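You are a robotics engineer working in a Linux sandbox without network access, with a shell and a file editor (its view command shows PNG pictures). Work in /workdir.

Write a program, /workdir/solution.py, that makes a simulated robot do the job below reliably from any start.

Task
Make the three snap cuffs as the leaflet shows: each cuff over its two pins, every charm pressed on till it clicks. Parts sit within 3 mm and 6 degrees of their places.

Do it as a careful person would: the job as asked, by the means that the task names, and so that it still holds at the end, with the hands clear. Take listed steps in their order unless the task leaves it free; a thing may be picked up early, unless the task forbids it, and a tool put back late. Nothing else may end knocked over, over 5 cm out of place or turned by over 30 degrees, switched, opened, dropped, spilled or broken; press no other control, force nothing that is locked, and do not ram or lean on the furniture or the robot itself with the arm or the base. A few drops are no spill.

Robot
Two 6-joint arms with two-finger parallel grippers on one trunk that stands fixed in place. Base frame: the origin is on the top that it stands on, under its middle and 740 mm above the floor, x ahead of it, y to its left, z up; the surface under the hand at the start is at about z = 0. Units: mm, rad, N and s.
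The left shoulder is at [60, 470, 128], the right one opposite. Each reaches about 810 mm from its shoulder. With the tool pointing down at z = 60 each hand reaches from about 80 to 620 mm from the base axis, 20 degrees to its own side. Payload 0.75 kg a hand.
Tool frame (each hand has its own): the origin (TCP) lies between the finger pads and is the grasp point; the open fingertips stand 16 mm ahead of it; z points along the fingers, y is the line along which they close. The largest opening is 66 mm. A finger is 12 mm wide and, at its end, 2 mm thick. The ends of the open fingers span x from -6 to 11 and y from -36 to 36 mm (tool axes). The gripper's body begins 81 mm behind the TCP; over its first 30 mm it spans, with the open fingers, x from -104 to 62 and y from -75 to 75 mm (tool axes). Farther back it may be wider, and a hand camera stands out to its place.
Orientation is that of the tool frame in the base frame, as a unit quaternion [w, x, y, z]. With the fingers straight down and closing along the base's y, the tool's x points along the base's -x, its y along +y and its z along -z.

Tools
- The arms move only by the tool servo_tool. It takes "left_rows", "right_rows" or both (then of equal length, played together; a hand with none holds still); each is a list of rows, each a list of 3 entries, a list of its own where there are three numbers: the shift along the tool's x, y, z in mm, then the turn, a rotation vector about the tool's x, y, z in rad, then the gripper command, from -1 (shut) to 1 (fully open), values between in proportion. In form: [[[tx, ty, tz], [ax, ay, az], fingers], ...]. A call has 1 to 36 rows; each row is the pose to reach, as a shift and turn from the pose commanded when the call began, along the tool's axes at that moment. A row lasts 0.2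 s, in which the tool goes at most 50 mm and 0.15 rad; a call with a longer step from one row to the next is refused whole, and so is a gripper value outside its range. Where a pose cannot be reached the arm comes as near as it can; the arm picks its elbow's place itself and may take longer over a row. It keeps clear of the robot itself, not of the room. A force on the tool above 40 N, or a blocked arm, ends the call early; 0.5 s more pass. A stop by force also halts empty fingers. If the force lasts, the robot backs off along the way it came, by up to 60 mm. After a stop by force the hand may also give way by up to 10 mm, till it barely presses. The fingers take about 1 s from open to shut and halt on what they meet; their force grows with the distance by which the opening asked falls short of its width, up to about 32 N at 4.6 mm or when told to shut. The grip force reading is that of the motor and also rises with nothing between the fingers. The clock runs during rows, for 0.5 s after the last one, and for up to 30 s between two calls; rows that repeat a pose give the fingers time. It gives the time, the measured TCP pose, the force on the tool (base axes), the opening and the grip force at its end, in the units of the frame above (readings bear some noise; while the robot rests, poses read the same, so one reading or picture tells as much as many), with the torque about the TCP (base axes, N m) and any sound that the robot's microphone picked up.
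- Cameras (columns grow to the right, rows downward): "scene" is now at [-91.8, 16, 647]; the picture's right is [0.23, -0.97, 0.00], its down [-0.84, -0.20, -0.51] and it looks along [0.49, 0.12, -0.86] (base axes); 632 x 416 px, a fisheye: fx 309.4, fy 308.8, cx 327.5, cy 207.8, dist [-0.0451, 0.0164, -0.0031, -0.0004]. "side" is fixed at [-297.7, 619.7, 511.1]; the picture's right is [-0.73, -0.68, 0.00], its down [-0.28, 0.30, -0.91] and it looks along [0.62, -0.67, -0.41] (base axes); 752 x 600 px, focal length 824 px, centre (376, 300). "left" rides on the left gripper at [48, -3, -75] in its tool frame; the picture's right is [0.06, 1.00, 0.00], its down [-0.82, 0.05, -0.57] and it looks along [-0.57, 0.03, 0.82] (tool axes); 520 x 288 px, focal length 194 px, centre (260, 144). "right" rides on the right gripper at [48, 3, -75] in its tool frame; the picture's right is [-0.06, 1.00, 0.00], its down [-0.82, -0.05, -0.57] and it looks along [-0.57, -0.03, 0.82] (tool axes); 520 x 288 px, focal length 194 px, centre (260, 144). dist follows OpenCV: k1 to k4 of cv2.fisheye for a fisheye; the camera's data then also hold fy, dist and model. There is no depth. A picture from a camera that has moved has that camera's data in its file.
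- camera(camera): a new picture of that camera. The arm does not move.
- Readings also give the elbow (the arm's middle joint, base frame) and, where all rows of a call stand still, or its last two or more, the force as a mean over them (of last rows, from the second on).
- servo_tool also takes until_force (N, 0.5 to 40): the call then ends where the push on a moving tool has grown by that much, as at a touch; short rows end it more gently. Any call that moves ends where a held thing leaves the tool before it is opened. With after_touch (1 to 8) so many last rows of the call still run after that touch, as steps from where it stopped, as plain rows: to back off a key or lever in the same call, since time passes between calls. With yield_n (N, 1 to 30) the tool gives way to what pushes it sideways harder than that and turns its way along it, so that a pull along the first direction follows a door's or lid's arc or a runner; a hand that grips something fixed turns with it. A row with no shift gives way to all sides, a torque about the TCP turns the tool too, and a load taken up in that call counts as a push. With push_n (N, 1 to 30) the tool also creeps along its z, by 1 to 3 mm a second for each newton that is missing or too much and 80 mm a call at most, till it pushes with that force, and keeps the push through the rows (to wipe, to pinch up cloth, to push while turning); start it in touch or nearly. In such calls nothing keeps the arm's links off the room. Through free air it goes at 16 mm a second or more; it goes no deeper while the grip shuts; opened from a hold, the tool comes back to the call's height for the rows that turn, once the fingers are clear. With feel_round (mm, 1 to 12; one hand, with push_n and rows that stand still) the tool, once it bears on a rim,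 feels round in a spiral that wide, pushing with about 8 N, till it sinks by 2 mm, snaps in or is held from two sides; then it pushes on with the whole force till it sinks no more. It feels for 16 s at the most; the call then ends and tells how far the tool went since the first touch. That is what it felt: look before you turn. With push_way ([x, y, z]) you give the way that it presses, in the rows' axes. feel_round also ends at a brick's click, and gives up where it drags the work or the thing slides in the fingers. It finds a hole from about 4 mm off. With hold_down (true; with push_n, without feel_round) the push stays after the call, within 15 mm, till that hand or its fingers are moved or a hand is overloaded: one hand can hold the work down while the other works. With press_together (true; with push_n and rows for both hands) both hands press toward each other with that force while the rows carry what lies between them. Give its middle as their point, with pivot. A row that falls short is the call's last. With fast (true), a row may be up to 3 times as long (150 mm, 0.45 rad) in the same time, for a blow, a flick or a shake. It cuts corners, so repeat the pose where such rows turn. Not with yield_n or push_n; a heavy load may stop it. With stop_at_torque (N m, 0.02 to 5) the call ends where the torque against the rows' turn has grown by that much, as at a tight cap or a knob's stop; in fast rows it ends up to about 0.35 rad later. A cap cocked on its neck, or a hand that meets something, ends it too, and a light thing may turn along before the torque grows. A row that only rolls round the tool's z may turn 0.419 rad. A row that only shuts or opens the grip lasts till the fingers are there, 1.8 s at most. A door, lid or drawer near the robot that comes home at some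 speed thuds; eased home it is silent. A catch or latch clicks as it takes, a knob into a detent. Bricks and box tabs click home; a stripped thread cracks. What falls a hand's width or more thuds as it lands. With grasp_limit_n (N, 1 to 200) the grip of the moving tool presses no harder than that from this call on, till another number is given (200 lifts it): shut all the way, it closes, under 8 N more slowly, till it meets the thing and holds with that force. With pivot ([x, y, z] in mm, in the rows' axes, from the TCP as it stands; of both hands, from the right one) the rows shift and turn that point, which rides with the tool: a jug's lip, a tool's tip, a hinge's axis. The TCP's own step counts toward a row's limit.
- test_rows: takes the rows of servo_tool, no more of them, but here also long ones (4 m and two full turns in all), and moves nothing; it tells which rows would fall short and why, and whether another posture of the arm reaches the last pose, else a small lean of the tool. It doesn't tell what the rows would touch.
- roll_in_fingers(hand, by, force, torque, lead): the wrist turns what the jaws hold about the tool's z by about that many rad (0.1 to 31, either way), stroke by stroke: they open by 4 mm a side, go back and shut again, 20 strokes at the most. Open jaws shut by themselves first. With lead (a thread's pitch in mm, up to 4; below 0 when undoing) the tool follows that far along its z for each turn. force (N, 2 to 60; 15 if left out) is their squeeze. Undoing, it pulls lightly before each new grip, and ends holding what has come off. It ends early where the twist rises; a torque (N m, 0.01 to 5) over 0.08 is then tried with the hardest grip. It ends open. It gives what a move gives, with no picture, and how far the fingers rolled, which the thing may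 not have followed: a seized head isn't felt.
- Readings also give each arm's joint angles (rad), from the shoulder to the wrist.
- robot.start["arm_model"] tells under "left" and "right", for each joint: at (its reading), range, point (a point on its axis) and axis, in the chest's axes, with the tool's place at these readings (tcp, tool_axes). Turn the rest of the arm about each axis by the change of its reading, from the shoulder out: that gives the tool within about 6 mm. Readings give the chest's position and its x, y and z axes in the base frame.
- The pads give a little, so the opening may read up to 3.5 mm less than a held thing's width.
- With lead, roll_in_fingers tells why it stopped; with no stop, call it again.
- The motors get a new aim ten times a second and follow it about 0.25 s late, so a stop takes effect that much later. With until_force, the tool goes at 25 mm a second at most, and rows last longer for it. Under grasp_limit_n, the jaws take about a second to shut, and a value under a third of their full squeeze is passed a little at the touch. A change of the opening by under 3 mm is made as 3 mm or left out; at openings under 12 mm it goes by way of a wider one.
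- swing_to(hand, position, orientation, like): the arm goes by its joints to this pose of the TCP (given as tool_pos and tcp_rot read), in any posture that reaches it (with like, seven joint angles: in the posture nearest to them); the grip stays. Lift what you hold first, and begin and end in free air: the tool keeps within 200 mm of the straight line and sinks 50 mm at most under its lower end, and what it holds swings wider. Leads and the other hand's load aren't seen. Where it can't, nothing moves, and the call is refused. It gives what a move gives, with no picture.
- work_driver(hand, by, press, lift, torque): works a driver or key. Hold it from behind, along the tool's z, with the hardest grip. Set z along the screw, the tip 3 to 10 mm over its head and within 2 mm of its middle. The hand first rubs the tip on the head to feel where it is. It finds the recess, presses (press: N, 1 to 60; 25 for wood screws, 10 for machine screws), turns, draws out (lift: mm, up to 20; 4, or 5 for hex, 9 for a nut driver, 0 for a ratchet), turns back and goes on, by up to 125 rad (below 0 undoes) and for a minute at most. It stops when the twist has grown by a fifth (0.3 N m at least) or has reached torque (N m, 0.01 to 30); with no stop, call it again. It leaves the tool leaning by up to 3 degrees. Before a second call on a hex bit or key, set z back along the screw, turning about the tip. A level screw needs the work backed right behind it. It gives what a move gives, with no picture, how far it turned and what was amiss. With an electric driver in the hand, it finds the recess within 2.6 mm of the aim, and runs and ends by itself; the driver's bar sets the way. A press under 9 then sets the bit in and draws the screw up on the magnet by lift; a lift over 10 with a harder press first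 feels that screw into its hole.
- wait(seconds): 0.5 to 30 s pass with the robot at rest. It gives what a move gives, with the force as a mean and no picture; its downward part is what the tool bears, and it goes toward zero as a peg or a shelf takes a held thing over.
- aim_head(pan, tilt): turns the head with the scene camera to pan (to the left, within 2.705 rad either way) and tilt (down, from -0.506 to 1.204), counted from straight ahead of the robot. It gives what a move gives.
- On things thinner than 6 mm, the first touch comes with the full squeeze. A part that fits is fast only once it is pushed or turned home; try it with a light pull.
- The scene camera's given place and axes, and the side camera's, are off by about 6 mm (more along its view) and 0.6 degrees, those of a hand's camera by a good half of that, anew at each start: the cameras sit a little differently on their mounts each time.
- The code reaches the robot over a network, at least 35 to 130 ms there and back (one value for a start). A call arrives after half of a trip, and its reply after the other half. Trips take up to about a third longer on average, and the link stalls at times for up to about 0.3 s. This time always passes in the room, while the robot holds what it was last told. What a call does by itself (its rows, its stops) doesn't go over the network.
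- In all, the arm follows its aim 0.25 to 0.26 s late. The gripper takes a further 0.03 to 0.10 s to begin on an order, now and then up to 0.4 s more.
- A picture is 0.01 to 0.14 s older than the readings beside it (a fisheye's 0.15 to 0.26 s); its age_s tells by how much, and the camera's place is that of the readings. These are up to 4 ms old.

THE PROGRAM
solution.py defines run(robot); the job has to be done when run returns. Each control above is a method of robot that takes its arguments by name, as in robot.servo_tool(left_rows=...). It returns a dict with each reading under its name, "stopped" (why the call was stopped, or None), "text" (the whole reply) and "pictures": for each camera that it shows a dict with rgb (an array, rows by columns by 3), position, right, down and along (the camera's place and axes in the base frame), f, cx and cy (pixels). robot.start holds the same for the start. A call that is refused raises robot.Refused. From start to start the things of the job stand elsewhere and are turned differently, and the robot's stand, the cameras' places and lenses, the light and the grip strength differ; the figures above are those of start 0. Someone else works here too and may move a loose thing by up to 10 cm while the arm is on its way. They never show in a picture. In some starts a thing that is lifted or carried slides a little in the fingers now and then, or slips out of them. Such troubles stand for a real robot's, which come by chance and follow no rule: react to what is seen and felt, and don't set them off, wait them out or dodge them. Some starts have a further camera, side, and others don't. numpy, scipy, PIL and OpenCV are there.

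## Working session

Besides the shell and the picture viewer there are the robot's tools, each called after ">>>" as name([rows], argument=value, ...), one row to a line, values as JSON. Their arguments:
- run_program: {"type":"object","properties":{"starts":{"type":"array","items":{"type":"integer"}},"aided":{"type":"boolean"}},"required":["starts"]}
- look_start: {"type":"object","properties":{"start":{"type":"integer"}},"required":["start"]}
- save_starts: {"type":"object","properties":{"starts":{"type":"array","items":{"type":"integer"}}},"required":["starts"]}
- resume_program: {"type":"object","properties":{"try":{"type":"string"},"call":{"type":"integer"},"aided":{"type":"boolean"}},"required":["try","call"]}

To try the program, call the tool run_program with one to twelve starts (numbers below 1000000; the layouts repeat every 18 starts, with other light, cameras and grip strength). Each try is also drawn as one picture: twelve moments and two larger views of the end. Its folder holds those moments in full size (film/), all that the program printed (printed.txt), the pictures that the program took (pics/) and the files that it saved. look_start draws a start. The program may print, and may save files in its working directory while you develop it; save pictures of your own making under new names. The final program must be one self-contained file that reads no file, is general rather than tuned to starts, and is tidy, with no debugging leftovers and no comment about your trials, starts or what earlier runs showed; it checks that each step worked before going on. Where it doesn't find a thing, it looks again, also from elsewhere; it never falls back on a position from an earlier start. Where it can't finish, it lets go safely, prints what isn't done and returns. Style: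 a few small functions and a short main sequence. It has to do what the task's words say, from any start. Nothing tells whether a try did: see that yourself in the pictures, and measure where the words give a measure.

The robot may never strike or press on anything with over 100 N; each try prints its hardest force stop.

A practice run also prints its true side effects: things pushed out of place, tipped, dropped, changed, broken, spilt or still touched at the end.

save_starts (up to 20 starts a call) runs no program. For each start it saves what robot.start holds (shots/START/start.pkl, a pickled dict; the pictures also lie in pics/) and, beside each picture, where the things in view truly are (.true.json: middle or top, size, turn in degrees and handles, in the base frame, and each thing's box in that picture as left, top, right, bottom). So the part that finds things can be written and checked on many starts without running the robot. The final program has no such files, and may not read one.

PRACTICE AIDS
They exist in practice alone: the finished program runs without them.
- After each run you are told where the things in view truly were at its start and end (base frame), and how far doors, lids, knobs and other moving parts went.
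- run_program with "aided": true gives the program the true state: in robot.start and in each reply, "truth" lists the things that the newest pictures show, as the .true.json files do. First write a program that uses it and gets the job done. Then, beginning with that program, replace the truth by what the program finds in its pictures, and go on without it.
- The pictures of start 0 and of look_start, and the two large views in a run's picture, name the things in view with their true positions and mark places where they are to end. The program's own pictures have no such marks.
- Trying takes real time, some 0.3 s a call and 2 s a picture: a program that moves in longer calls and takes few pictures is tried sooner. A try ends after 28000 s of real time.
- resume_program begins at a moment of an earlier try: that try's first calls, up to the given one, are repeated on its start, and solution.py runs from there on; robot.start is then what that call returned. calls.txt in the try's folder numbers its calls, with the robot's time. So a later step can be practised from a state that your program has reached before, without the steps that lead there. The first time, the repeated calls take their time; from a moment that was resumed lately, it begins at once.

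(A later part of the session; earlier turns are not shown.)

>>> run_program(starts=[19,20,21,23,24,26,28,29,30,31,33,35], aided=true)

```text
start 19: the program ran to its end; ended at 882 s after 586 calls; force stops 0; side effects: none; picture: runs/027_start19/film.png
truly, at the start (base frame, mm): brown leather cuff middle [194.0, 170.0, 20.0], turned -6.0 degrees; black leather cuff middle [203.0, 254.0, 20.0], turned -6.0 degrees; beige leather cuff middle [199.0, 212.0, 20.0], turned -6.0 degrees; teal snap charm middle [186.0, -5.0, 7.0], turned -165.0 degrees; yellow snap charm middle [148.0, -177.0, 7.0], turned -133.0 degrees; teal snap charm middle [423.0, -219.0, 7.0], turned 67.0 degrees; red snap charm middle [155.0, -232.0, 7.0], turned -25.0 degrees; white snap charm middle [411.0, -56.0, 7.0], turned 175.0 degrees; white snap charm middle [160.0, 41.0, 7.0], turned -36.0 degrees; red snap charm middle [95.0, 23.0, 7.0], turned -139.0 degrees; purple snap charm middle [433.0, -118.0, 7.0], turned -71.0 degrees; green snap charm middle [356.0, -415.0, 7.0], turned -27.0 degrees; purple snap charm middle [285.0, -20.0, 19.0], turned -175.0 degrees; charm board middle [310.0, -245.0, 7.0], turned -90.0 degrees; cuff rest middle [199.0, 212.0, 8.0], turned -96.0 degrees; cuff leaflet middle [607.0, -101.0, 133.0], turned -101.0 degrees
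truly, at the end (base frame, mm): brown leather cuff middle [351.0, -10.0, 24.0], turned -90.0 degrees; black leather cuff middle [304.0, -10.0, 24.0], turned -90.0 degrees; beige leather cuff middle [259.0, -11.0, 24.0], turned -90.0 degrees; teal snap charm middle [351.0, -44.0, 31.0], turned 148.0 degrees; yellow snap charm middle [351.0, -10.0, 31.0], turned -148.0 degrees; teal snap charm middle [351.0, 24.0, 31.0], turned 92.0 degrees; red snap charm middle [305.0, -61.0, 31.0], turned -37.0 degrees; white snap charm middle [304.0, 7.0, 31.0], turned -171.0 degrees; white snap charm middle [305.0, -27.0, 31.0], turned -38.0 degrees; red snap charm middle [304.0, 41.0, 31.0], turned 140.0 degrees; purple snap charm middle [259.0, 23.0, 31.0], turned -46.0 degrees; green snap charm middle [259.0, -11.0, 31.0], turned 28.0 degrees; purple snap charm middle [259.0, -45.0, 31.0], turned 123.0 degrees; red letter bead middle [291.0, 502.0, 15.0], turned -90.0 degrees; purple letter bead middle [253.0, 464.0, 15.0], turned -90.0 degrees; pink letter bead middle [367.0, 426.0, 15.0], turned -90.0 degrees
All three cuffs are made.
calls 586 tests 79 clock 882.2 cpu 20 snaps 10

start 20: the program ran to its end; ended at 1080 s after 716 calls; force stops 0; side effects: none; picture: runs/027_start20/film.png
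truly, at the start (base frame, mm): brown leather cuff middle [466.0, 197.0, 20.0], turned 16.0 degrees; black leather cuff middle [443.0, 278.0, 20.0], turned 16.0 degrees; beige leather cuff middle [455.0, 237.0, 20.0], turned 16.0 degrees; teal snap charm middle [120.0, -271.0, 7.0], turned 133.0 degrees; yellow snap charm middle [431.0, -217.0, 7.0], turned 179.0 degrees; teal snap charm middle [195.0, -112.0, 7.0], turned -50.0 degrees; red snap charm middle [405.0, -169.0, 7.0], turned 82.0 degrees; white snap charm middle [240.0, 58.0, 19.0], turned 15.0 degrees; white snap charm middle [131.0, -54.0, 7.0], turned -30.0 degrees; red snap charm middle [254.0, -281.0, 15.0], turned -23.0 degrees; purple snap charm middle [398.0, 44.0, 7.0], turned 74.0 degrees; green snap charm middle [254.0, -161.0, 7.0], turned -17.0 degrees; purple snap charm middle [429.0, -5.0, 7.0], turned -95.0 degrees; charm board middle [286.0, -264.0, 7.0], turned -83.0 degrees; cuff leaflet middle [586.0, -105.0, 133.0], turned -95.0 degrees; cuff rest middle [455.0, 237.0, 8.0], turned -74.0 degrees
truly, at the end (base frame, mm): brown leather cuff middle [352.0, -9.0, 24.0], turned -90.0 degrees; black leather cuff middle [306.0, -11.0, 24.0], turned -90.0 degrees; beige leather cuff middle [260.0, -10.0, 24.0], turned -90.0 degrees; teal snap charm middle [352.0, 25.0, 31.0], turned 118.0 degrees; yellow snap charm middle [352.0, -9.0, 31.0], turned -164.0 degrees; teal snap charm middle [352.0, -43.0, 31.0], turned -49.0 degrees; red snap charm middle [306.0, 40.0, 31.0], turned 109.0 degrees; white snap charm middle [306.0, -28.0, 31.0], turned -80.0 degrees; white snap charm middle [306.0, 6.0, 31.0], turned -73.0 degrees; red snap charm middle [306.0, -62.0, 31.0], turned 11.0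 degrees; purple snap charm middle [260.0, 24.0, 31.0], turned 40.0 degrees; green snap charm middle [260.0, -10.0, 31.0], turned -8.0 degrees; purple snap charm middle [260.0, -44.0, 31.0], turned -127.0 degrees; red letter bead middle [291.0, 502.0, 15.0], turned -90.0 degrees; blue letter bead middle [291.0, 426.0, 15.0], turned -90.0 degrees; purple letter bead middle [253.0, 464.0, 15.0], turned -90.0 degrees
All three cuffs are made.
calls 716 tests 106 clock 1079.9 cpu 26 snaps 10

start 21: the program ran to its end; ended at 1101 s after 750 calls; force stops 0; side effects: none; picture: runs/027_start21/film.png
truly, at the start (base frame, mm): brown leather cuff middle [393.0, 197.0, 20.0], turned -9.0 degrees; black leather cuff middle [406.0, 280.0, 20.0], turned -9.0 degrees; beige leather cuff middle [399.0, 239.0, 20.0], turned -9.0 degrees; teal snap charm middle [462.0, -96.0, 7.0], turned -110.0 degrees; yellow snap charm middle [409.0, -184.0, 7.0], turned -25.0 degrees; teal snap charm middle [404.0, -363.0, 8.0], turned 107.0 degrees; red snap charm middle [201.0, 24.0, 7.0], turned -82.0 degrees; white snap charm middle [186.0, -216.0, 7.0], turned 124.0 degrees; white snap charm middle [292.0, -321.0, 15.0], turned -128.0 degrees; red snap charm middle [68.0, -162.0, 7.0], turned -33.0 degrees; purple snap charm middle [212.0, -129.0, 7.0], turned 84.0 degrees; green snap charm middle [386.0, -288.0, 15.0], turned -128.0 degrees; purple snap charm middle [467.0, -221.0, 7.0], turned -122.0 degrees; charm board middle [327.0, -291.0, 7.0], turned -99.0 degrees; cuff rest middle [399.0, 239.0, 8.0], turned -99.0 degrees; cuff leaflet middle [615.0, -91.0, 133.0], turned -94.0 degrees
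truly, at the end (base frame, mm): brown leather cuff middle [350.0, -10.0, 24.0], turned -90.0 degrees; black leather cuff middle [305.0, -11.0, 24.0], turned -90.0 degrees; beige leather cuff middle [259.0, -11.0, 24.0], turned -90.0 degrees; teal snap charm middle [350.0, -44.0, 31.0], turned -106.0 degrees; yellow snap charm middle [350.0, -10.0, 31.0], turned -15.0 degrees; teal snap charm middle [350.0, 24.0, 31.0], turned -173.0 degrees; red snap charm middle [305.0, 40.0, 31.0], turned -70.0 degrees; white snap charm middle [305.0, -28.0, 31.0], turned 137.0 degrees; white snap charm middle [305.0, 6.0, 31.0], turned -22.0 degrees; red snap charm middle [305.0, -62.0, 31.0], turned -104.0 degrees; purple snap charm middle [259.0, -45.0, 31.0], turned 111.0 degrees; green snap charm middle [259.0, -11.0, 31.0], turned -156.0 degrees; purple snap charm middle [259.0, 23.0, 31.0], turned -95.0 degrees; red letter bead middle [291.0, 502.0, 15.0], turned -90.0 degrees; blue letter bead middle [291.0, 426.0, 15.0], turned -90.0 degrees; purple letter bead middle [253.0, 464.0, 15.0], turned -90.0 degrees
All three cuffs are made.
calls 750 tests 110 clock 1101.0 cpu 25 snaps 10

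start 23: the program ran to its end; ended at 1067 s after 717 calls; force stops 4, the hardest at 40 N; side effects: none; picture: runs/027_start23/film.png
truly, at the start (base frame, mm): brown leather cuff middle [241.0, 123.0, 20.0], turned 19.0 degrees; black leather cuff middle [214.0, 203.0, 20.0], turned 19.0 degrees; beige leather cuff middle [228.0, 163.0, 20.0], turned 19.0 degrees; teal snap charm middle [232.0, -33.0, 19.0], turned -32.0 degrees; yellow snap charm middle [405.0, -97.0, 7.0], turned -145.0 degrees; teal snap charm middle [301.0, -419.0, 7.0], turned 37.0 degrees; red snap charm middle [95.0, -158.0, 7.0], turned -46.0 degrees; white snap charm middle [98.0, -78.0, 7.0], turned 60.0 degrees; white snap charm middle [388.0, 68.0, 7.0], turned 15.0 degrees; red snap charm middle [144.0, -87.0, 7.0], turned 132.0 degrees; purple snap charm middle [234.0, -426.0, 7.0], turned -155.0 degrees; green snap charm middle [282.0, -146.0, 19.0], turned 1.0 degrees; purple snap charm middle [215.0, -472.0, 7.0], turned 2.0 degrees; black round bead middle [317.0, 452.0, 15.0], turned 90.0 degrees; pen leaflet middle [539.0, 600.0, 133.0], turned -90.0 degrees; black round bead middle [279.0, 452.0, 15.0], turned 90.0 degrees
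truly, at the end (base frame, mm): brown leather cuff middle [301.0, -60.0, 24.0], turned -90.0 degrees; black leather cuff middle [254.0, -60.0, 24.0], turned -90.0 degrees; beige leather cuff middle [210.0, -59.0, 24.0], turned -90.0 degrees; teal snap charm middle [301.0, -26.0, 31.0], turned -139.0 degrees; yellow snap charm middle [301.0, -60.0, 31.0], turned -133.0 degrees; teal snap charm middle [301.0, -94.0, 31.0], turned 83.0 degrees; red snap charm middle [254.0, -111.0, 31.0], turned -100.0 degrees; white snap charm middle [254.0, -77.0, 31.0], turned -8.0 degrees; white snap charm middle [254.0, -43.0, 31.0], turned -2.0 degrees; red snap charm middle [254.0, -9.0, 31.0], turned 90.0 degrees; purple snap charm middle [210.0, -93.0, 31.0], turned -99.0 degrees; green snap charm middle [210.0, -59.0, 31.0], turned 90.0 degrees; purple snap charm middle [210.0, -25.0, 31.0], turned 77.0 degrees; black round bead middle [317.0, 452.0, 15.0], turned 90.0 degrees; black round bead middle [279.0, 452.0, 15.0], turned 90.0 degrees; white round bead middle [279.0, 414.0, 15.0], turned 90.0 degrees
Trouble: a charm could not be gripped
Trouble: the beige cuff is not over its pins
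All three cuffs are made.
calls 717 tests 122 clock 1066.6 cpu 33 snaps 10

start 24: the program ran to its end; ended at 1218 s after 872 calls; force stops 0; side effects: none; picture: runs/027_start24/film.png
truly, at the start (base frame, mm): brown leather cuff middle [398.0, 206.0, 20.0], turned 7.0 degrees; black leather cuff middle [389.0, 289.0, 20.0], turned 7.0 degrees; beige leather cuff middle [394.0, 247.0, 20.0], turned 7.0 degrees; teal snap charm middle [426.0, -301.0, 8.0], turned -44.0 degrees; yellow snap charm middle [132.0, -70.0, 7.0], turned -62.0 degrees; teal snap charm middle [480.0, -131.0, 7.0], turned 110.0 degrees; red snap charm middle [475.0, -274.0, 7.0], turned 138.0 degrees; white snap charm middle [434.0, -25.0, 7.0], turned 113.0 degrees; white snap charm middle [188.0, 118.0, 7.0], turned 0.0 degrees; red snap charm middle [135.0, -242.0, 7.0], turned 6.0 degrees; purple snap charm middle [171.0, -353.0, 7.0], turned -43.0 degrees; green snap charm middle [466.0, -177.0, 7.0], turned 112.0 degrees; purple snap charm middle [197.0, -172.0, 7.0], turned -153.0 degrees; black round bead middle [367.0, 502.0, 15.0], turned 90.0 degrees; pink letter bead middle [367.0, 426.0, 15.0], turned -90.0 degrees; yellow letter bead middle [367.0, 388.0, 15.0], turned -90.0 degrees
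truly, at the end (base frame, mm): brown leather cuff middle [350.0, -11.0, 24.0], turned -90.0 degrees; black leather cuff middle [305.0, -11.0, 24.0], turned -90.0 degrees; beige leather cuff middle [260.0, -11.0, 24.0], turned -90.0 degrees; teal snap charm middle [350.0, 23.0, 31.0], turned -15.0 degrees; yellow snap charm middle [350.0, -11.0, 31.0], turned -108.0 degrees; teal snap charm middle [350.0, -45.0, 31.0], turned 130.0 degrees; red snap charm middle [305.0, 40.0, 31.0], turned 140.0 degrees; white snap charm middle [305.0, 6.0, 31.0], turned 72.0 degrees; white snap charm middle [305.0, -28.0, 31.0], turned -14.0 degrees; red snap charm middle [304.0, -62.0, 31.0], turned -14.0 degrees; purple snap charm middle [260.0, -45.0, 31.0], turned -26.0 degrees; green snap charm middle [260.0, -11.0, 31.0], turned 142.0 degrees; purple snap charm middle [260.0, 23.0, 31.0], turned -7.0 degrees; red letter bead middle [291.0, 502.0, 15.0], turned -90.0 degrees; blue letter bead middle [291.0, 426.0, 15.0], turned -90.0 degrees; purple letter bead middle [253.0, 464.0, 15.0], turned -90.0 degrees
All three cuffs are made.
calls 872 tests 119 clock 1218.0 cpu 30 snaps 10

start 26: the program ran to its end; ended at 876 s after 609 calls; force stops 0; side effects: none; picture: runs/027_start26/film.png
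truly, at the start (base frame, mm): brown leather cuff middle [232.0, 203.0, 20.0], turned -9.0 degrees; black leather cuff middle [246.0, 286.0, 20.0], turned -9.0 degrees; beige leather cuff middle [239.0, 244.0, 20.0], turned -9.0 degrees; teal snap charm middle [312.0, -338.0, 7.0], turned 169.0 degrees; yellow snap charm middle [482.0, -368.0, 7.0], turned -82.0 degrees; teal snap charm middle [449.0, -111.0, 7.0], turned 180.0 degrees; red snap charm middle [74.0, -298.0, 7.0], turned -12.0 degrees; white snap charm middle [158.0, 37.0, 7.0], turned 144.0 degrees; white snap charm middle [405.0, -134.0, 7.0], turned -60.0 degrees; red snap charm middle [59.0, -149.0, 7.0], turned 145.0 degrees; purple snap charm middle [188.0, -67.0, 7.0], turned -70.0 degrees; green snap charm middle [324.0, -91.0, 19.0], turned -151.0 degrees; purple snap charm middle [361.0, -274.0, 15.0], turned 130.0 degrees; black round bead middle [367.0, 502.0, 15.0], turned 90.0 degrees; pink letter bead middle [367.0, 426.0, 15.0], turned -90.0 degrees; white round bead middle [329.0, 464.0, 15.0], turned 90.0 degrees
truly, at the end (base frame, mm): brown leather cuff middle [350.0, -11.0, 24.0], turned -90.0 degrees; black leather cuff middle [304.0, -10.0, 24.0], turned -90.0 degrees; beige leather cuff middle [258.0, -11.0, 24.0], turned -90.0 degrees; teal snap charm middle [350.0, -45.0, 31.0], turned 177.0 degrees; yellow snap charm middle [350.0, -11.0, 31.0], turned -51.0 degrees; teal snap charm middle [350.0, 23.0, 31.0], turned -143.0 degrees; red snap charm middle [304.0, -61.0, 31.0], turned -134.0 degrees; white snap charm middle [304.0, -27.0, 31.0], turned 164.0 degrees; white snap charm middle [304.0, 7.0, 31.0], turned -42.0 degrees; red snap charm middle [305.0, 41.0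, 31.0], turned 51.0 degrees; purple snap charm middle [258.0, -45.0, 31.0], turned -74.0 degrees; green snap charm middle [258.0, -11.0, 31.0], turned -78.0 degrees; purple snap charm middle [258.0, 23.0, 31.0], turned 171.0 degrees; teal round bead middle [291.0, 464.0, 15.0], turned 90.0 degrees; white round bead middle [329.0, 464.0, 15.0], turned 90.0 degrees; red letter bead middle [291.0, 502.0, 15.0], turned -90.0 degrees
All three cuffs are made.
calls 609 tests 85 clock 876.2 cpu 22 snaps 10

start 28: the program ran to its end; ended at 923 s after 631 calls; force stops 0; side effects: none; picture: runs/027_start28/film.png
truly, at the start (base frame, mm): brown leather cuff middle [361.0, 200.0, 20.0], turned -12.0 degrees; black leather cuff middle [379.0, 282.0, 20.0], turned -12.0 degrees; beige leather cuff middle [370.0, 241.0, 20.0], turned -12.0 degrees; teal snap charm middle [435.0, -186.0, 7.0], turned -118.0 degrees; yellow snap charm middle [120.0, -216.0, 7.0], turned 38.0 degrees; teal snap charm middle [369.0, -381.0, 7.0], turned -169.0 degrees; red snap charm middle [319.0, -182.0, 15.0], turned 121.0 degrees; white snap charm middle [420.0, -226.0, 7.0], turned 9.0 degrees; white snap charm middle [153.0, -94.0, 7.0], turned 144.0 degrees; red snap charm middle [209.0, 75.0, 7.0], turned -15.0 degrees; purple snap charm middle [453.0, -286.0, 7.0], turned 70.0 degrees; green snap charm middle [425.0, -22.0, 7.0], turned -50.0 degrees; purple snap charm middle [141.0, -139.0, 7.0], turned 135.0 degrees; charm board middle [306.0, -231.0, 7.0], turned -94.0 degrees; cuff rest middle [370.0, 241.0, 8.0], turned -102.0 degrees; cuff leaflet middle [614.0, -56.0, 133.0], turned -80.0 degrees
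truly, at the end (base frame, mm): brown leather cuff middle [350.0, -11.0, 24.0], turned -90.0 degrees; black leather cuff middle [306.0, -10.0, 24.0], turned -90.0 degrees; beige leather cuff middle [259.0, -11.0, 24.0], turned -90.0 degrees; teal snap charm middle [350.0, 23.0, 31.0], turned -77.0 degrees; yellow snap charm middle [350.0, -11.0, 31.0], turned 7.0 degrees; teal snap charm middle [350.0, -45.0, 31.0], turned -129.0 degrees; red snap charm middle [306.0, -61.0, 31.0], turned 104.0 degrees; white snap charm middle [306.0, 7.0, 31.0], turned 38.0 degrees; white snap charm middle [306.0, -27.0, 31.0], turned -169.0 degrees; red snap charm middle [306.0, 41.0, 31.0], turned 62.0 degrees; purple snap charm middle [259.0, 23.0, 31.0], turned 113.0 degrees; green snap charm middle [259.0, -11.0, 31.0], turned -36.0 degrees; purple snap charm middle [259.0, -45.0, 31.0], turned 109.0 degrees; red letter bead middle [291.0, 502.0, 15.0], turned -90.0 degrees; blue letter bead middle [291.0, 426.0, 15.0], turned -90.0 degrees; purple letter bead middle [253.0, 464.0, 15.0], turned -90.0 degrees
All three cuffs are made.
calls 631 tests 78 clock 922.8 cpu 22 snaps 10

start 29: the program ran to its end; ended at 1152 s after 748 calls; force stops 0; side effects: none; picture: runs/027_start29/film.png
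truly, at the start (base frame, mm): brown leather cuff middle [310.0, 207.0, 20.0], turned 10.0 degrees; black leather cuff middle [295.0, 289.0, 20.0], turned 10.0 degrees; beige leather cuff middle [302.0, 248.0, 20.0], turned 10.0 degrees; teal snap charm middle [354.0, -331.0, 7.0], turned 133.0 degrees; yellow snap charm middle [214.0, -88.0, 7.0], turned -137.0 degrees; teal snap charm middle [408.0, -105.0, 7.0], turned -104.0 degrees; red snap charm middle [330.0, -29.0, 19.0], turned 137.0 degrees; white snap charm middle [147.0, -94.0, 7.0], turned -24.0 degrees; white snap charm middle [414.0, 29.0, 7.0], turned -143.0 degrees; red snap charm middle [118.0, -146.0, 7.0], turned 173.0 degrees; purple snap charm middle [275.0, -249.0, 15.0], turned -81.0 degrees; green snap charm middle [182.0, -177.0, 7.0], turned 44.0 degrees; purple snap charm middle [154.0, -309.0, 7.0], turned -56.0 degrees; black round bead middle [367.0, 502.0, 15.0], turned 90.0 degrees; pink letter bead middle [367.0, 426.0, 15.0], turned -90.0 degrees; white round bead middle [329.0, 464.0, 15.0], turned 90.0 degrees
truly, at the end (base frame, mm): brown leather cuff middle [351.0, -10.0, 24.0], turned -90.0 degrees; black leather cuff middle [305.0, -9.0, 24.0], turned -90.0 degrees; beige leather cuff middle [260.0, -10.0, 24.0], turned -90.0 degrees; teal snap charm middle [351.0, -44.0, 31.0], turned 161.0 degrees; yellow snap charm middle [351.0, -10.0, 31.0], turned -80.0 degrees; teal snap charm middle [351.0, 24.0, 31.0], turned -75.0 degrees; red snap charm middle [306.0, -60.0, 31.0], turned -148.0 degrees; white snap charm middle [305.0, 8.0, 31.0], turned 4.0 degrees; white snap charm middle [305.0, -26.0, 31.0], turned -170.0 degrees; red snap charm middle [305.0, 42.0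, 31.0], turned 136.0 degrees; purple snap charm middle [260.0, 24.0, 31.0], turned -39.0 degrees; green snap charm middle [260.0, -10.0, 31.0], turned 54.0 degrees; purple snap charm middle [260.0, -44.0, 31.0], turned -46.0 degrees; teal round bead middle [291.0, 464.0, 15.0], turned 90.0 degrees; white round bead middle [329.0, 464.0, 15.0], turned 90.0 degrees; red letter bead middle [291.0, 502.0, 15.0], turned -90.0 degrees
Trouble: the right hand was stopped on its way
Trouble: no room to put a charm down
All three cuffs are made.
calls 748 tests 111 clock 1151.8 cpu 30 snaps 10

start 30: the program ran to its end; ended at 1033 s after 687 calls; force stops 0; side effects: none; picture: runs/027_start30/film.png
truly, at the start (base frame, mm): brown leather cuff middle [243.0, 187.0, 20.0], turned -20.0 degrees; black leather cuff middle [272.0, 266.0, 20.0], turned -20.0 degrees; beige leather cuff middle [257.0, 226.0, 20.0], turned -20.0 degrees; teal snap charm middle [193.0, -320.0, 7.0], turned -168.0 degrees; yellow snap charm middle [254.0, -255.0, 7.0], turned 80.0 degrees; teal snap charm middle [351.0, -233.0, 15.0], turned 7.0 degrees; red snap charm middle [441.0, -84.0, 7.0], turned 133.0 degrees; white snap charm middle [147.0, -136.0, 7.0], turned 39.0 degrees; white snap charm middle [238.0, -95.0, 19.0], turned 118.0 degrees; red snap charm middle [442.0, 33.0, 7.0], turned 1.0 degrees; purple snap charm middle [476.0, -275.0, 7.0], turned -82.0 degrees; green snap charm middle [124.0, -54.0, 7.0], turned 145.0 degrees; purple snap charm middle [437.0, -157.0, 7.0], turned 133.0 degrees; charm board middle [370.0, -261.0, 7.0], turned -98.0 degrees; cuff leaflet middle [616.0, -120.0, 133.0], turned -86.0 degrees; cuff rest middle [257.0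, 226.0, 8.0], turned -110.0 degrees
truly, at the end (base frame, mm): brown leather cuff middle [351.0, -10.0, 24.0], turned -90.0 degrees; black leather cuff middle [305.0, -11.0, 24.0], turned -90.0 degrees; beige leather cuff middle [259.0, -10.0, 24.0], turned -90.0 degrees; teal snap charm middle [351.0, -44.0, 31.0], turned -142.0 degrees; yellow snap charm middle [351.0, -10.0, 31.0], turned 91.0 degrees; teal snap charm middle [351.0, 24.0, 31.0], turned 14.0 degrees; red snap charm middle [305.0, -62.0, 31.0], turned 131.0 degrees; white snap charm middle [305.0, 6.0, 31.0], turned 57.0 degrees; white snap charm middle [305.0, -28.0, 31.0], turned -167.0 degrees; red snap charm middle [305.0, 40.0, 31.0], turned 17.0 degrees; purple snap charm middle [260.0, 24.0, 31.0], turned 36.0 degrees; green snap charm middle [259.0, -10.0, 31.0], turned 53.0 degrees; purple snap charm middle [259.0, -44.0, 31.0], turned 142.0 degrees; white round bead middle [329.0, 464.0, 15.0], turned 90.0 degrees; black round bead middle [329.0, 502.0, 15.0], turned 90.0 degrees; red letter bead middle [291.0, 502.0, 15.0], turned -90.0 degrees
All three cuffs are made.
calls 687 tests 112 clock 1033.3 cpu 29 snaps 10

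start 31: the program ran to its end; ended at 5863 s after 4112 calls; force stops 1, the hardest at 40 N; side effects: none; picture: runs/027_start31/film.png
truly, at the start (base frame, mm): brown leather cuff middle [308.0, 223.0, 20.0], turned 13.0 degrees; black leather cuff middle [289.0, 305.0, 20.0], turned 13.0 degrees; beige leather cuff middle [298.0, 264.0, 20.0], turned 13.0 degrees; teal snap charm middle [212.0, 3.0, 7.0], turned 173.0 degrees; yellow snap charm middle [92.0, -245.0, 7.0], turned -117.0 degrees; teal snap charm middle [313.0, -236.0, 15.0], turned -59.0 degrees; red snap charm middle [510.0, -236.0, 7.0], turned -4.0 degrees; white snap charm middle [475.0, -320.0, 7.0], turned -105.0 degrees; white snap charm middle [459.0, -203.0, 7.0], turned 125.0 degrees; red snap charm middle [429.0, 120.0, 7.0], turned -15.0 degrees; purple snap charm middle [108.0, -199.0, 7.0], turned 74.0 degrees; green snap charm middle [332.0, 23.0, 19.0], turned -103.0 degrees; purple snap charm middle [432.0, 26.0, 7.0], turned 96.0 degrees; charm board middle [310.0, -245.0, 7.0], turned -90.0 degrees; cuff rest middle [298.0, 264.0, 8.0], turned -77.0 degrees; cuff leaflet middle [583.0, 51.0, 133.0], turned -96.0 degrees
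truly, at the end (base frame, mm): brown leather cuff middle [352.0, -10.0, 24.0], turned -90.0 degrees; black leather cuff middle [184.0, -229.0, 11.0], turned -162.0 degrees; beige leather cuff middle [229.0, -9.0, 18.0], turned -106.0 degrees; teal snap charm middle [352.0, -44.0, 31.0], turned -164.0 degrees; yellow snap charm middle [202.0, -162.0, 7.0], turned 83.0 degrees; teal snap charm middle [352.0, 24.0, 31.0], turned -134.0 degrees; red snap charm middle [301.0, 39.0, 27.0], turned 27.0 degrees; white snap charm middle [330.0, -10.0, 19.0], turned 112.0 degrees; red snap charm middle [286.0, -60.0, 19.0], turned 43.0 degrees; purple snap charm middle [283.0, -41.0, 19.0], turned 88.0 degrees; green snap charm middle [262.0, -9.0, 27.0], turned -170.0 degrees; purple snap charm middle [258.0, -49.0, 27.0], turned -23.0 degrees; white round bead middle [329.0, 464.0, 15.0], turned 90.0 degrees; teal round bead middle [291.0, 464.0, 15.0], turned 90.0 degrees; black round bead middle [329.0, 502.0, 15.0], turned 90.0 degrees; red letter bead middle [291.0, 502.0, 15.0], turned -90.0 degrees
Trouble: a charm could not be gripped
Trouble: a charm could not be gripped
Trouble: a charm could not be gripped
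Trouble: a charm could not be gripped
Trouble: a charm could not be gripped
Trouble: a charm could not be gripped
Trouble: a charm could not be gripped
Trouble: a charm could not be gripped
Trouble: a charm could not be gripped
Trouble: no room to put a charm down
Trouble: no room to put a charm down
Trouble: no room to put a charm down
Trouble: a charm is no longer where it was seen
Trouble: a charm is no longer where it was seen
Trouble: a charm could not be gripped
Trouble: a charm could not be gripped
Trouble: the purple charm did not click
Trouble: the purple charm did not click
Trouble: a charm could not be gripped
Trouble: a charm could not be gripped
Trouble: no room to put a charm down
Trouble: no room to put a charm down
Trouble: no room to put a charm down
Trouble: no room to put a charm down
Trouble: a charm could not be gripped
Trouble: a charm could not be gripped
Trouble: a charm could not be gripped
Trouble: a charm could not be gripped
Not done: the yellow charm on the brown cuff, the white charm on the black cuff, the white charm on the black cuff, the red charm on the black cuff, the purple charm on the beige cuff, the green charm on the beige cuff, the purple charm on the beige cuff
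calls 4112 tests 781 clock 5863.1 cpu 169 snaps 3

start 33: the program ran to its end; ended at 835 s after 567 calls; force stops 0; side effects: none; picture: runs/027_start33/film.png
truly, at the start (base frame, mm): brown leather cuff middle [207.0, 224.0, 20.0], turned -22.0 degrees; black leather cuff middle [238.0, 302.0, 20.0], turned -22.0 degrees; beige leather cuff middle [223.0, 263.0, 20.0], turned -22.0 degrees; teal snap charm middle [428.0, -351.0, 7.0], turned -85.0 degrees; yellow snap charm middle [349.0, -224.0, 15.0], turned -154.0 degrees; teal snap charm middle [376.0, -380.0, 7.0], turned 21.0 degrees; red snap charm middle [439.0, 19.0, 7.0], turned 46.0 degrees; white snap charm middle [440.0, -84.0, 7.0], turned -82.0 degrees; white snap charm middle [92.0, -268.0, 7.0], turned -19.0 degrees; red snap charm middle [109.0, -123.0, 7.0], turned -168.0 degrees; purple snap charm middle [167.0, -33.0, 7.0], turned 158.0 degrees; green snap charm middle [304.0, -251.0, 15.0], turned 35.0 degrees; purple snap charm middle [214.0, -89.0, 7.0], turned 1.0 degrees; charm board middle [332.0, -233.0, 7.0], turned -102.0 degrees; cuff leaflet middle [620.0, -114.0, 133.0], turned -97.0 degrees; cuff rest middle [223.0, 263.0, 8.0], turned -112.0 degrees
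truly, at the end (base frame, mm): brown leather cuff middle [351.0, -10.0, 24.0], turned -90.0 degrees; black leather cuff middle [305.0, -10.0, 24.0], turned -90.0 degrees; beige leather cuff middle [259.0, -10.0, 24.0], turned -90.0 degrees; teal snap charm middle [351.0, -44.0, 31.0], turned -17.0 degrees; yellow snap charm middle [351.0, -10.0, 31.0], turned 150.0 degrees; teal snap charm middle [351.0, 24.0, 31.0], turned 64.0 degrees; red snap charm middle [305.0, 41.0, 31.0], turned 55.0 degrees; white snap charm middle [305.0, 7.0, 31.0], turned -65.0 degrees; white snap charm middle [305.0, -27.0, 31.0], turned -72.0 degrees; red snap charm middle [305.0, -61.0, 31.0], turned 94.0 degrees; purple snap charm middle [259.0, 24.0, 31.0], turned 135.0 degrees; green snap charm middle [259.0, -10.0, 31.0], turned 143.0 degrees; purple snap charm middle [259.0, -44.0, 31.0], turned 57.0 degrees; teal round bead middle [291.0, 464.0, 15.0], turned 90.0 degrees; white round bead middle [329.0, 464.0, 15.0], turned 90.0 degrees; red letter bead middle [291.0, 502.0, 15.0], turned -90.0 degrees
All three cuffs are made.
calls 567 tests 79 clock 834.8 cpu 22 snaps 10

start 35: the program ran to its end; ended at 943 s after 629 calls; force stops 0; side effects: none; picture: runs/027_start35/film.png
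truly, at the start (base frame, mm): brown leather cuff middle [226.0, 190.0, 20.0], turned -11.0 degrees; black leather cuff middle [242.0, 273.0, 20.0], turned -11.0 degrees; beige leather cuff middle [234.0, 231.0, 20.0], turned -11.0 degrees; teal snap charm middle [407.0, 20.0, 7.0], turned 112.0 degrees; yellow snap charm middle [212.0, 64.0, 7.0], turned 15.0 degrees; teal snap charm middle [186.0, -193.0, 7.0], turned 175.0 degrees; red snap charm middle [200.0, -10.0, 7.0], turned -83.0 degrees; white snap charm middle [214.0, -120.0, 7.0], turned -69.0 degrees; white snap charm middle [81.0, -93.0, 7.0], turned -168.0 degrees; red snap charm middle [321.0, -352.0, 15.0], turned -13.0 degrees; purple snap charm middle [142.0, -346.0, 7.0], turned -18.0 degrees; green snap charm middle [418.0, -146.0, 7.0], turned 7.0 degrees; purple snap charm middle [174.0, -234.0, 7.0], turned -150.0 degrees; cuff rest middle [234.0, 231.0, 8.0], turned -101.0 degrees; charm board middle [346.0, -289.0, 7.0], turned -80.0 degrees; cuff leaflet middle [633.0, 31.0, 133.0], turned -94.0 degrees
truly, at the end (base frame, mm): brown leather cuff middle [351.0, -9.0, 24.0], turned -90.0 degrees; black leather cuff middle [305.0, -10.0, 24.0], turned -90.0 degrees; beige leather cuff middle [259.0, -11.0, 24.0], turned -90.0 degrees; teal snap charm middle [351.0, 25.0, 31.0], turned 109.0 degrees; yellow snap charm middle [351.0, -9.0, 31.0], turned 76.0 degrees; teal snap charm middle [351.0, -43.0, 31.0], turned 164.0 degrees; red snap charm middle [306.0, 41.0, 31.0], turned -71.0 degrees; white snap charm middle [305.0, -27.0, 31.0], turned -60.0 degrees; white snap charm middle [305.0, 7.0, 31.0], turned 123.0 degrees; red snap charm middle [305.0, -61.0, 31.0], turned 18.0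 degrees; purple snap charm middle [259.0, 23.0, 31.0], turned -7.0 degrees; green snap charm middle [259.0, -11.0, 31.0], turned 31.0 degrees; purple snap charm middle [259.0, -45.0, 31.0], turned -150.0 degrees; red letter bead middle [291.0, 502.0, 15.0], turned -90.0 degrees; purple letter bead middle [253.0, 464.0, 15.0], turned -90.0 degrees; green letter bead middle [253.0, 426.0, 15.0], turned -90.0 degrees
All three cuffs are made.
calls 629 tests 96 clock 942.6 cpu 23 snaps 10
```

```bash
cd /workdir; ls; wc -l src/*.py; ls runs | tail -30; cat mk; cat tr.sh
```

```text
__pycache__
cal7.pkl
cal7b.pkl
charms7.pkl
dev.py
ds.py
e1.py
e2.py
e3.py
e4.py
e5.py
e6.py
e7.py
ed.py
jig7.pkl
jig7b.pkl
lib0.py
load.py
mk
mkcharms.py
mont.py
mount.pkl
mounts7.pkl
pics
pk.py
replay.py
runs
shots
solution.py
src
src_old1
src_old2
start0
t.py
tr.sh
v
vis.py
zoom.py
   61 src/a_base.py
  216 src/b_vision.py
  222 src/c_arm.py
   64 src/d_calibrate.py
   97 src/dbg.py
  116 src/e_charmvision.py
  135 src/f_table.py
   72 src/g_cuffs.py
  261 src/h_charms.py
   56 src/i_main.py
   14 src/x1.py
   12 src/x2.py
   10 src/x3.py
   27 src/x4.py
   47 src/x5.py
   57 src/x6.py
   13 src/x7.py
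   22 src/x8.py
 1502 total
019_start4
020_start4
021_start4
022_start0
022_start14
022_start4
023_start0
023_start14
023_start16
023_start4
023_start7
023_start9
024_start0
025_start7
026_start16
026_start4
026_start7
026_start9
027_start19
027_start20
027_start21
027_start23
027_start24
027_start26
027_start28
027_start29
027_start30
027_start31
027_start33
027_start35
#!/bin/bash
cd /workdir; cat src/[a-i]_*.py src/dbg.py "$@" > solution.py; python -m py_compile solution.py
#!/bin/bash
# tr.sh run from to
awk -v a=$2 -v b=$3 '$1>=a && $1<=b' /workdir/runs/$1/trace.txt | grep -v -E "^ *[0-9]+ +[0-9]+ +test " | sed -E -e 's/^ *([0-9]+) +[0-9]+ +/\1 /' -e 's/  +/ /g' -e 's/ y-?0\.0//g' -e 's/ F \[.*//' -e 's/ arr//g'| grep -v -E "${4:-XXXX}" | cut -c1-${5:-140}
```

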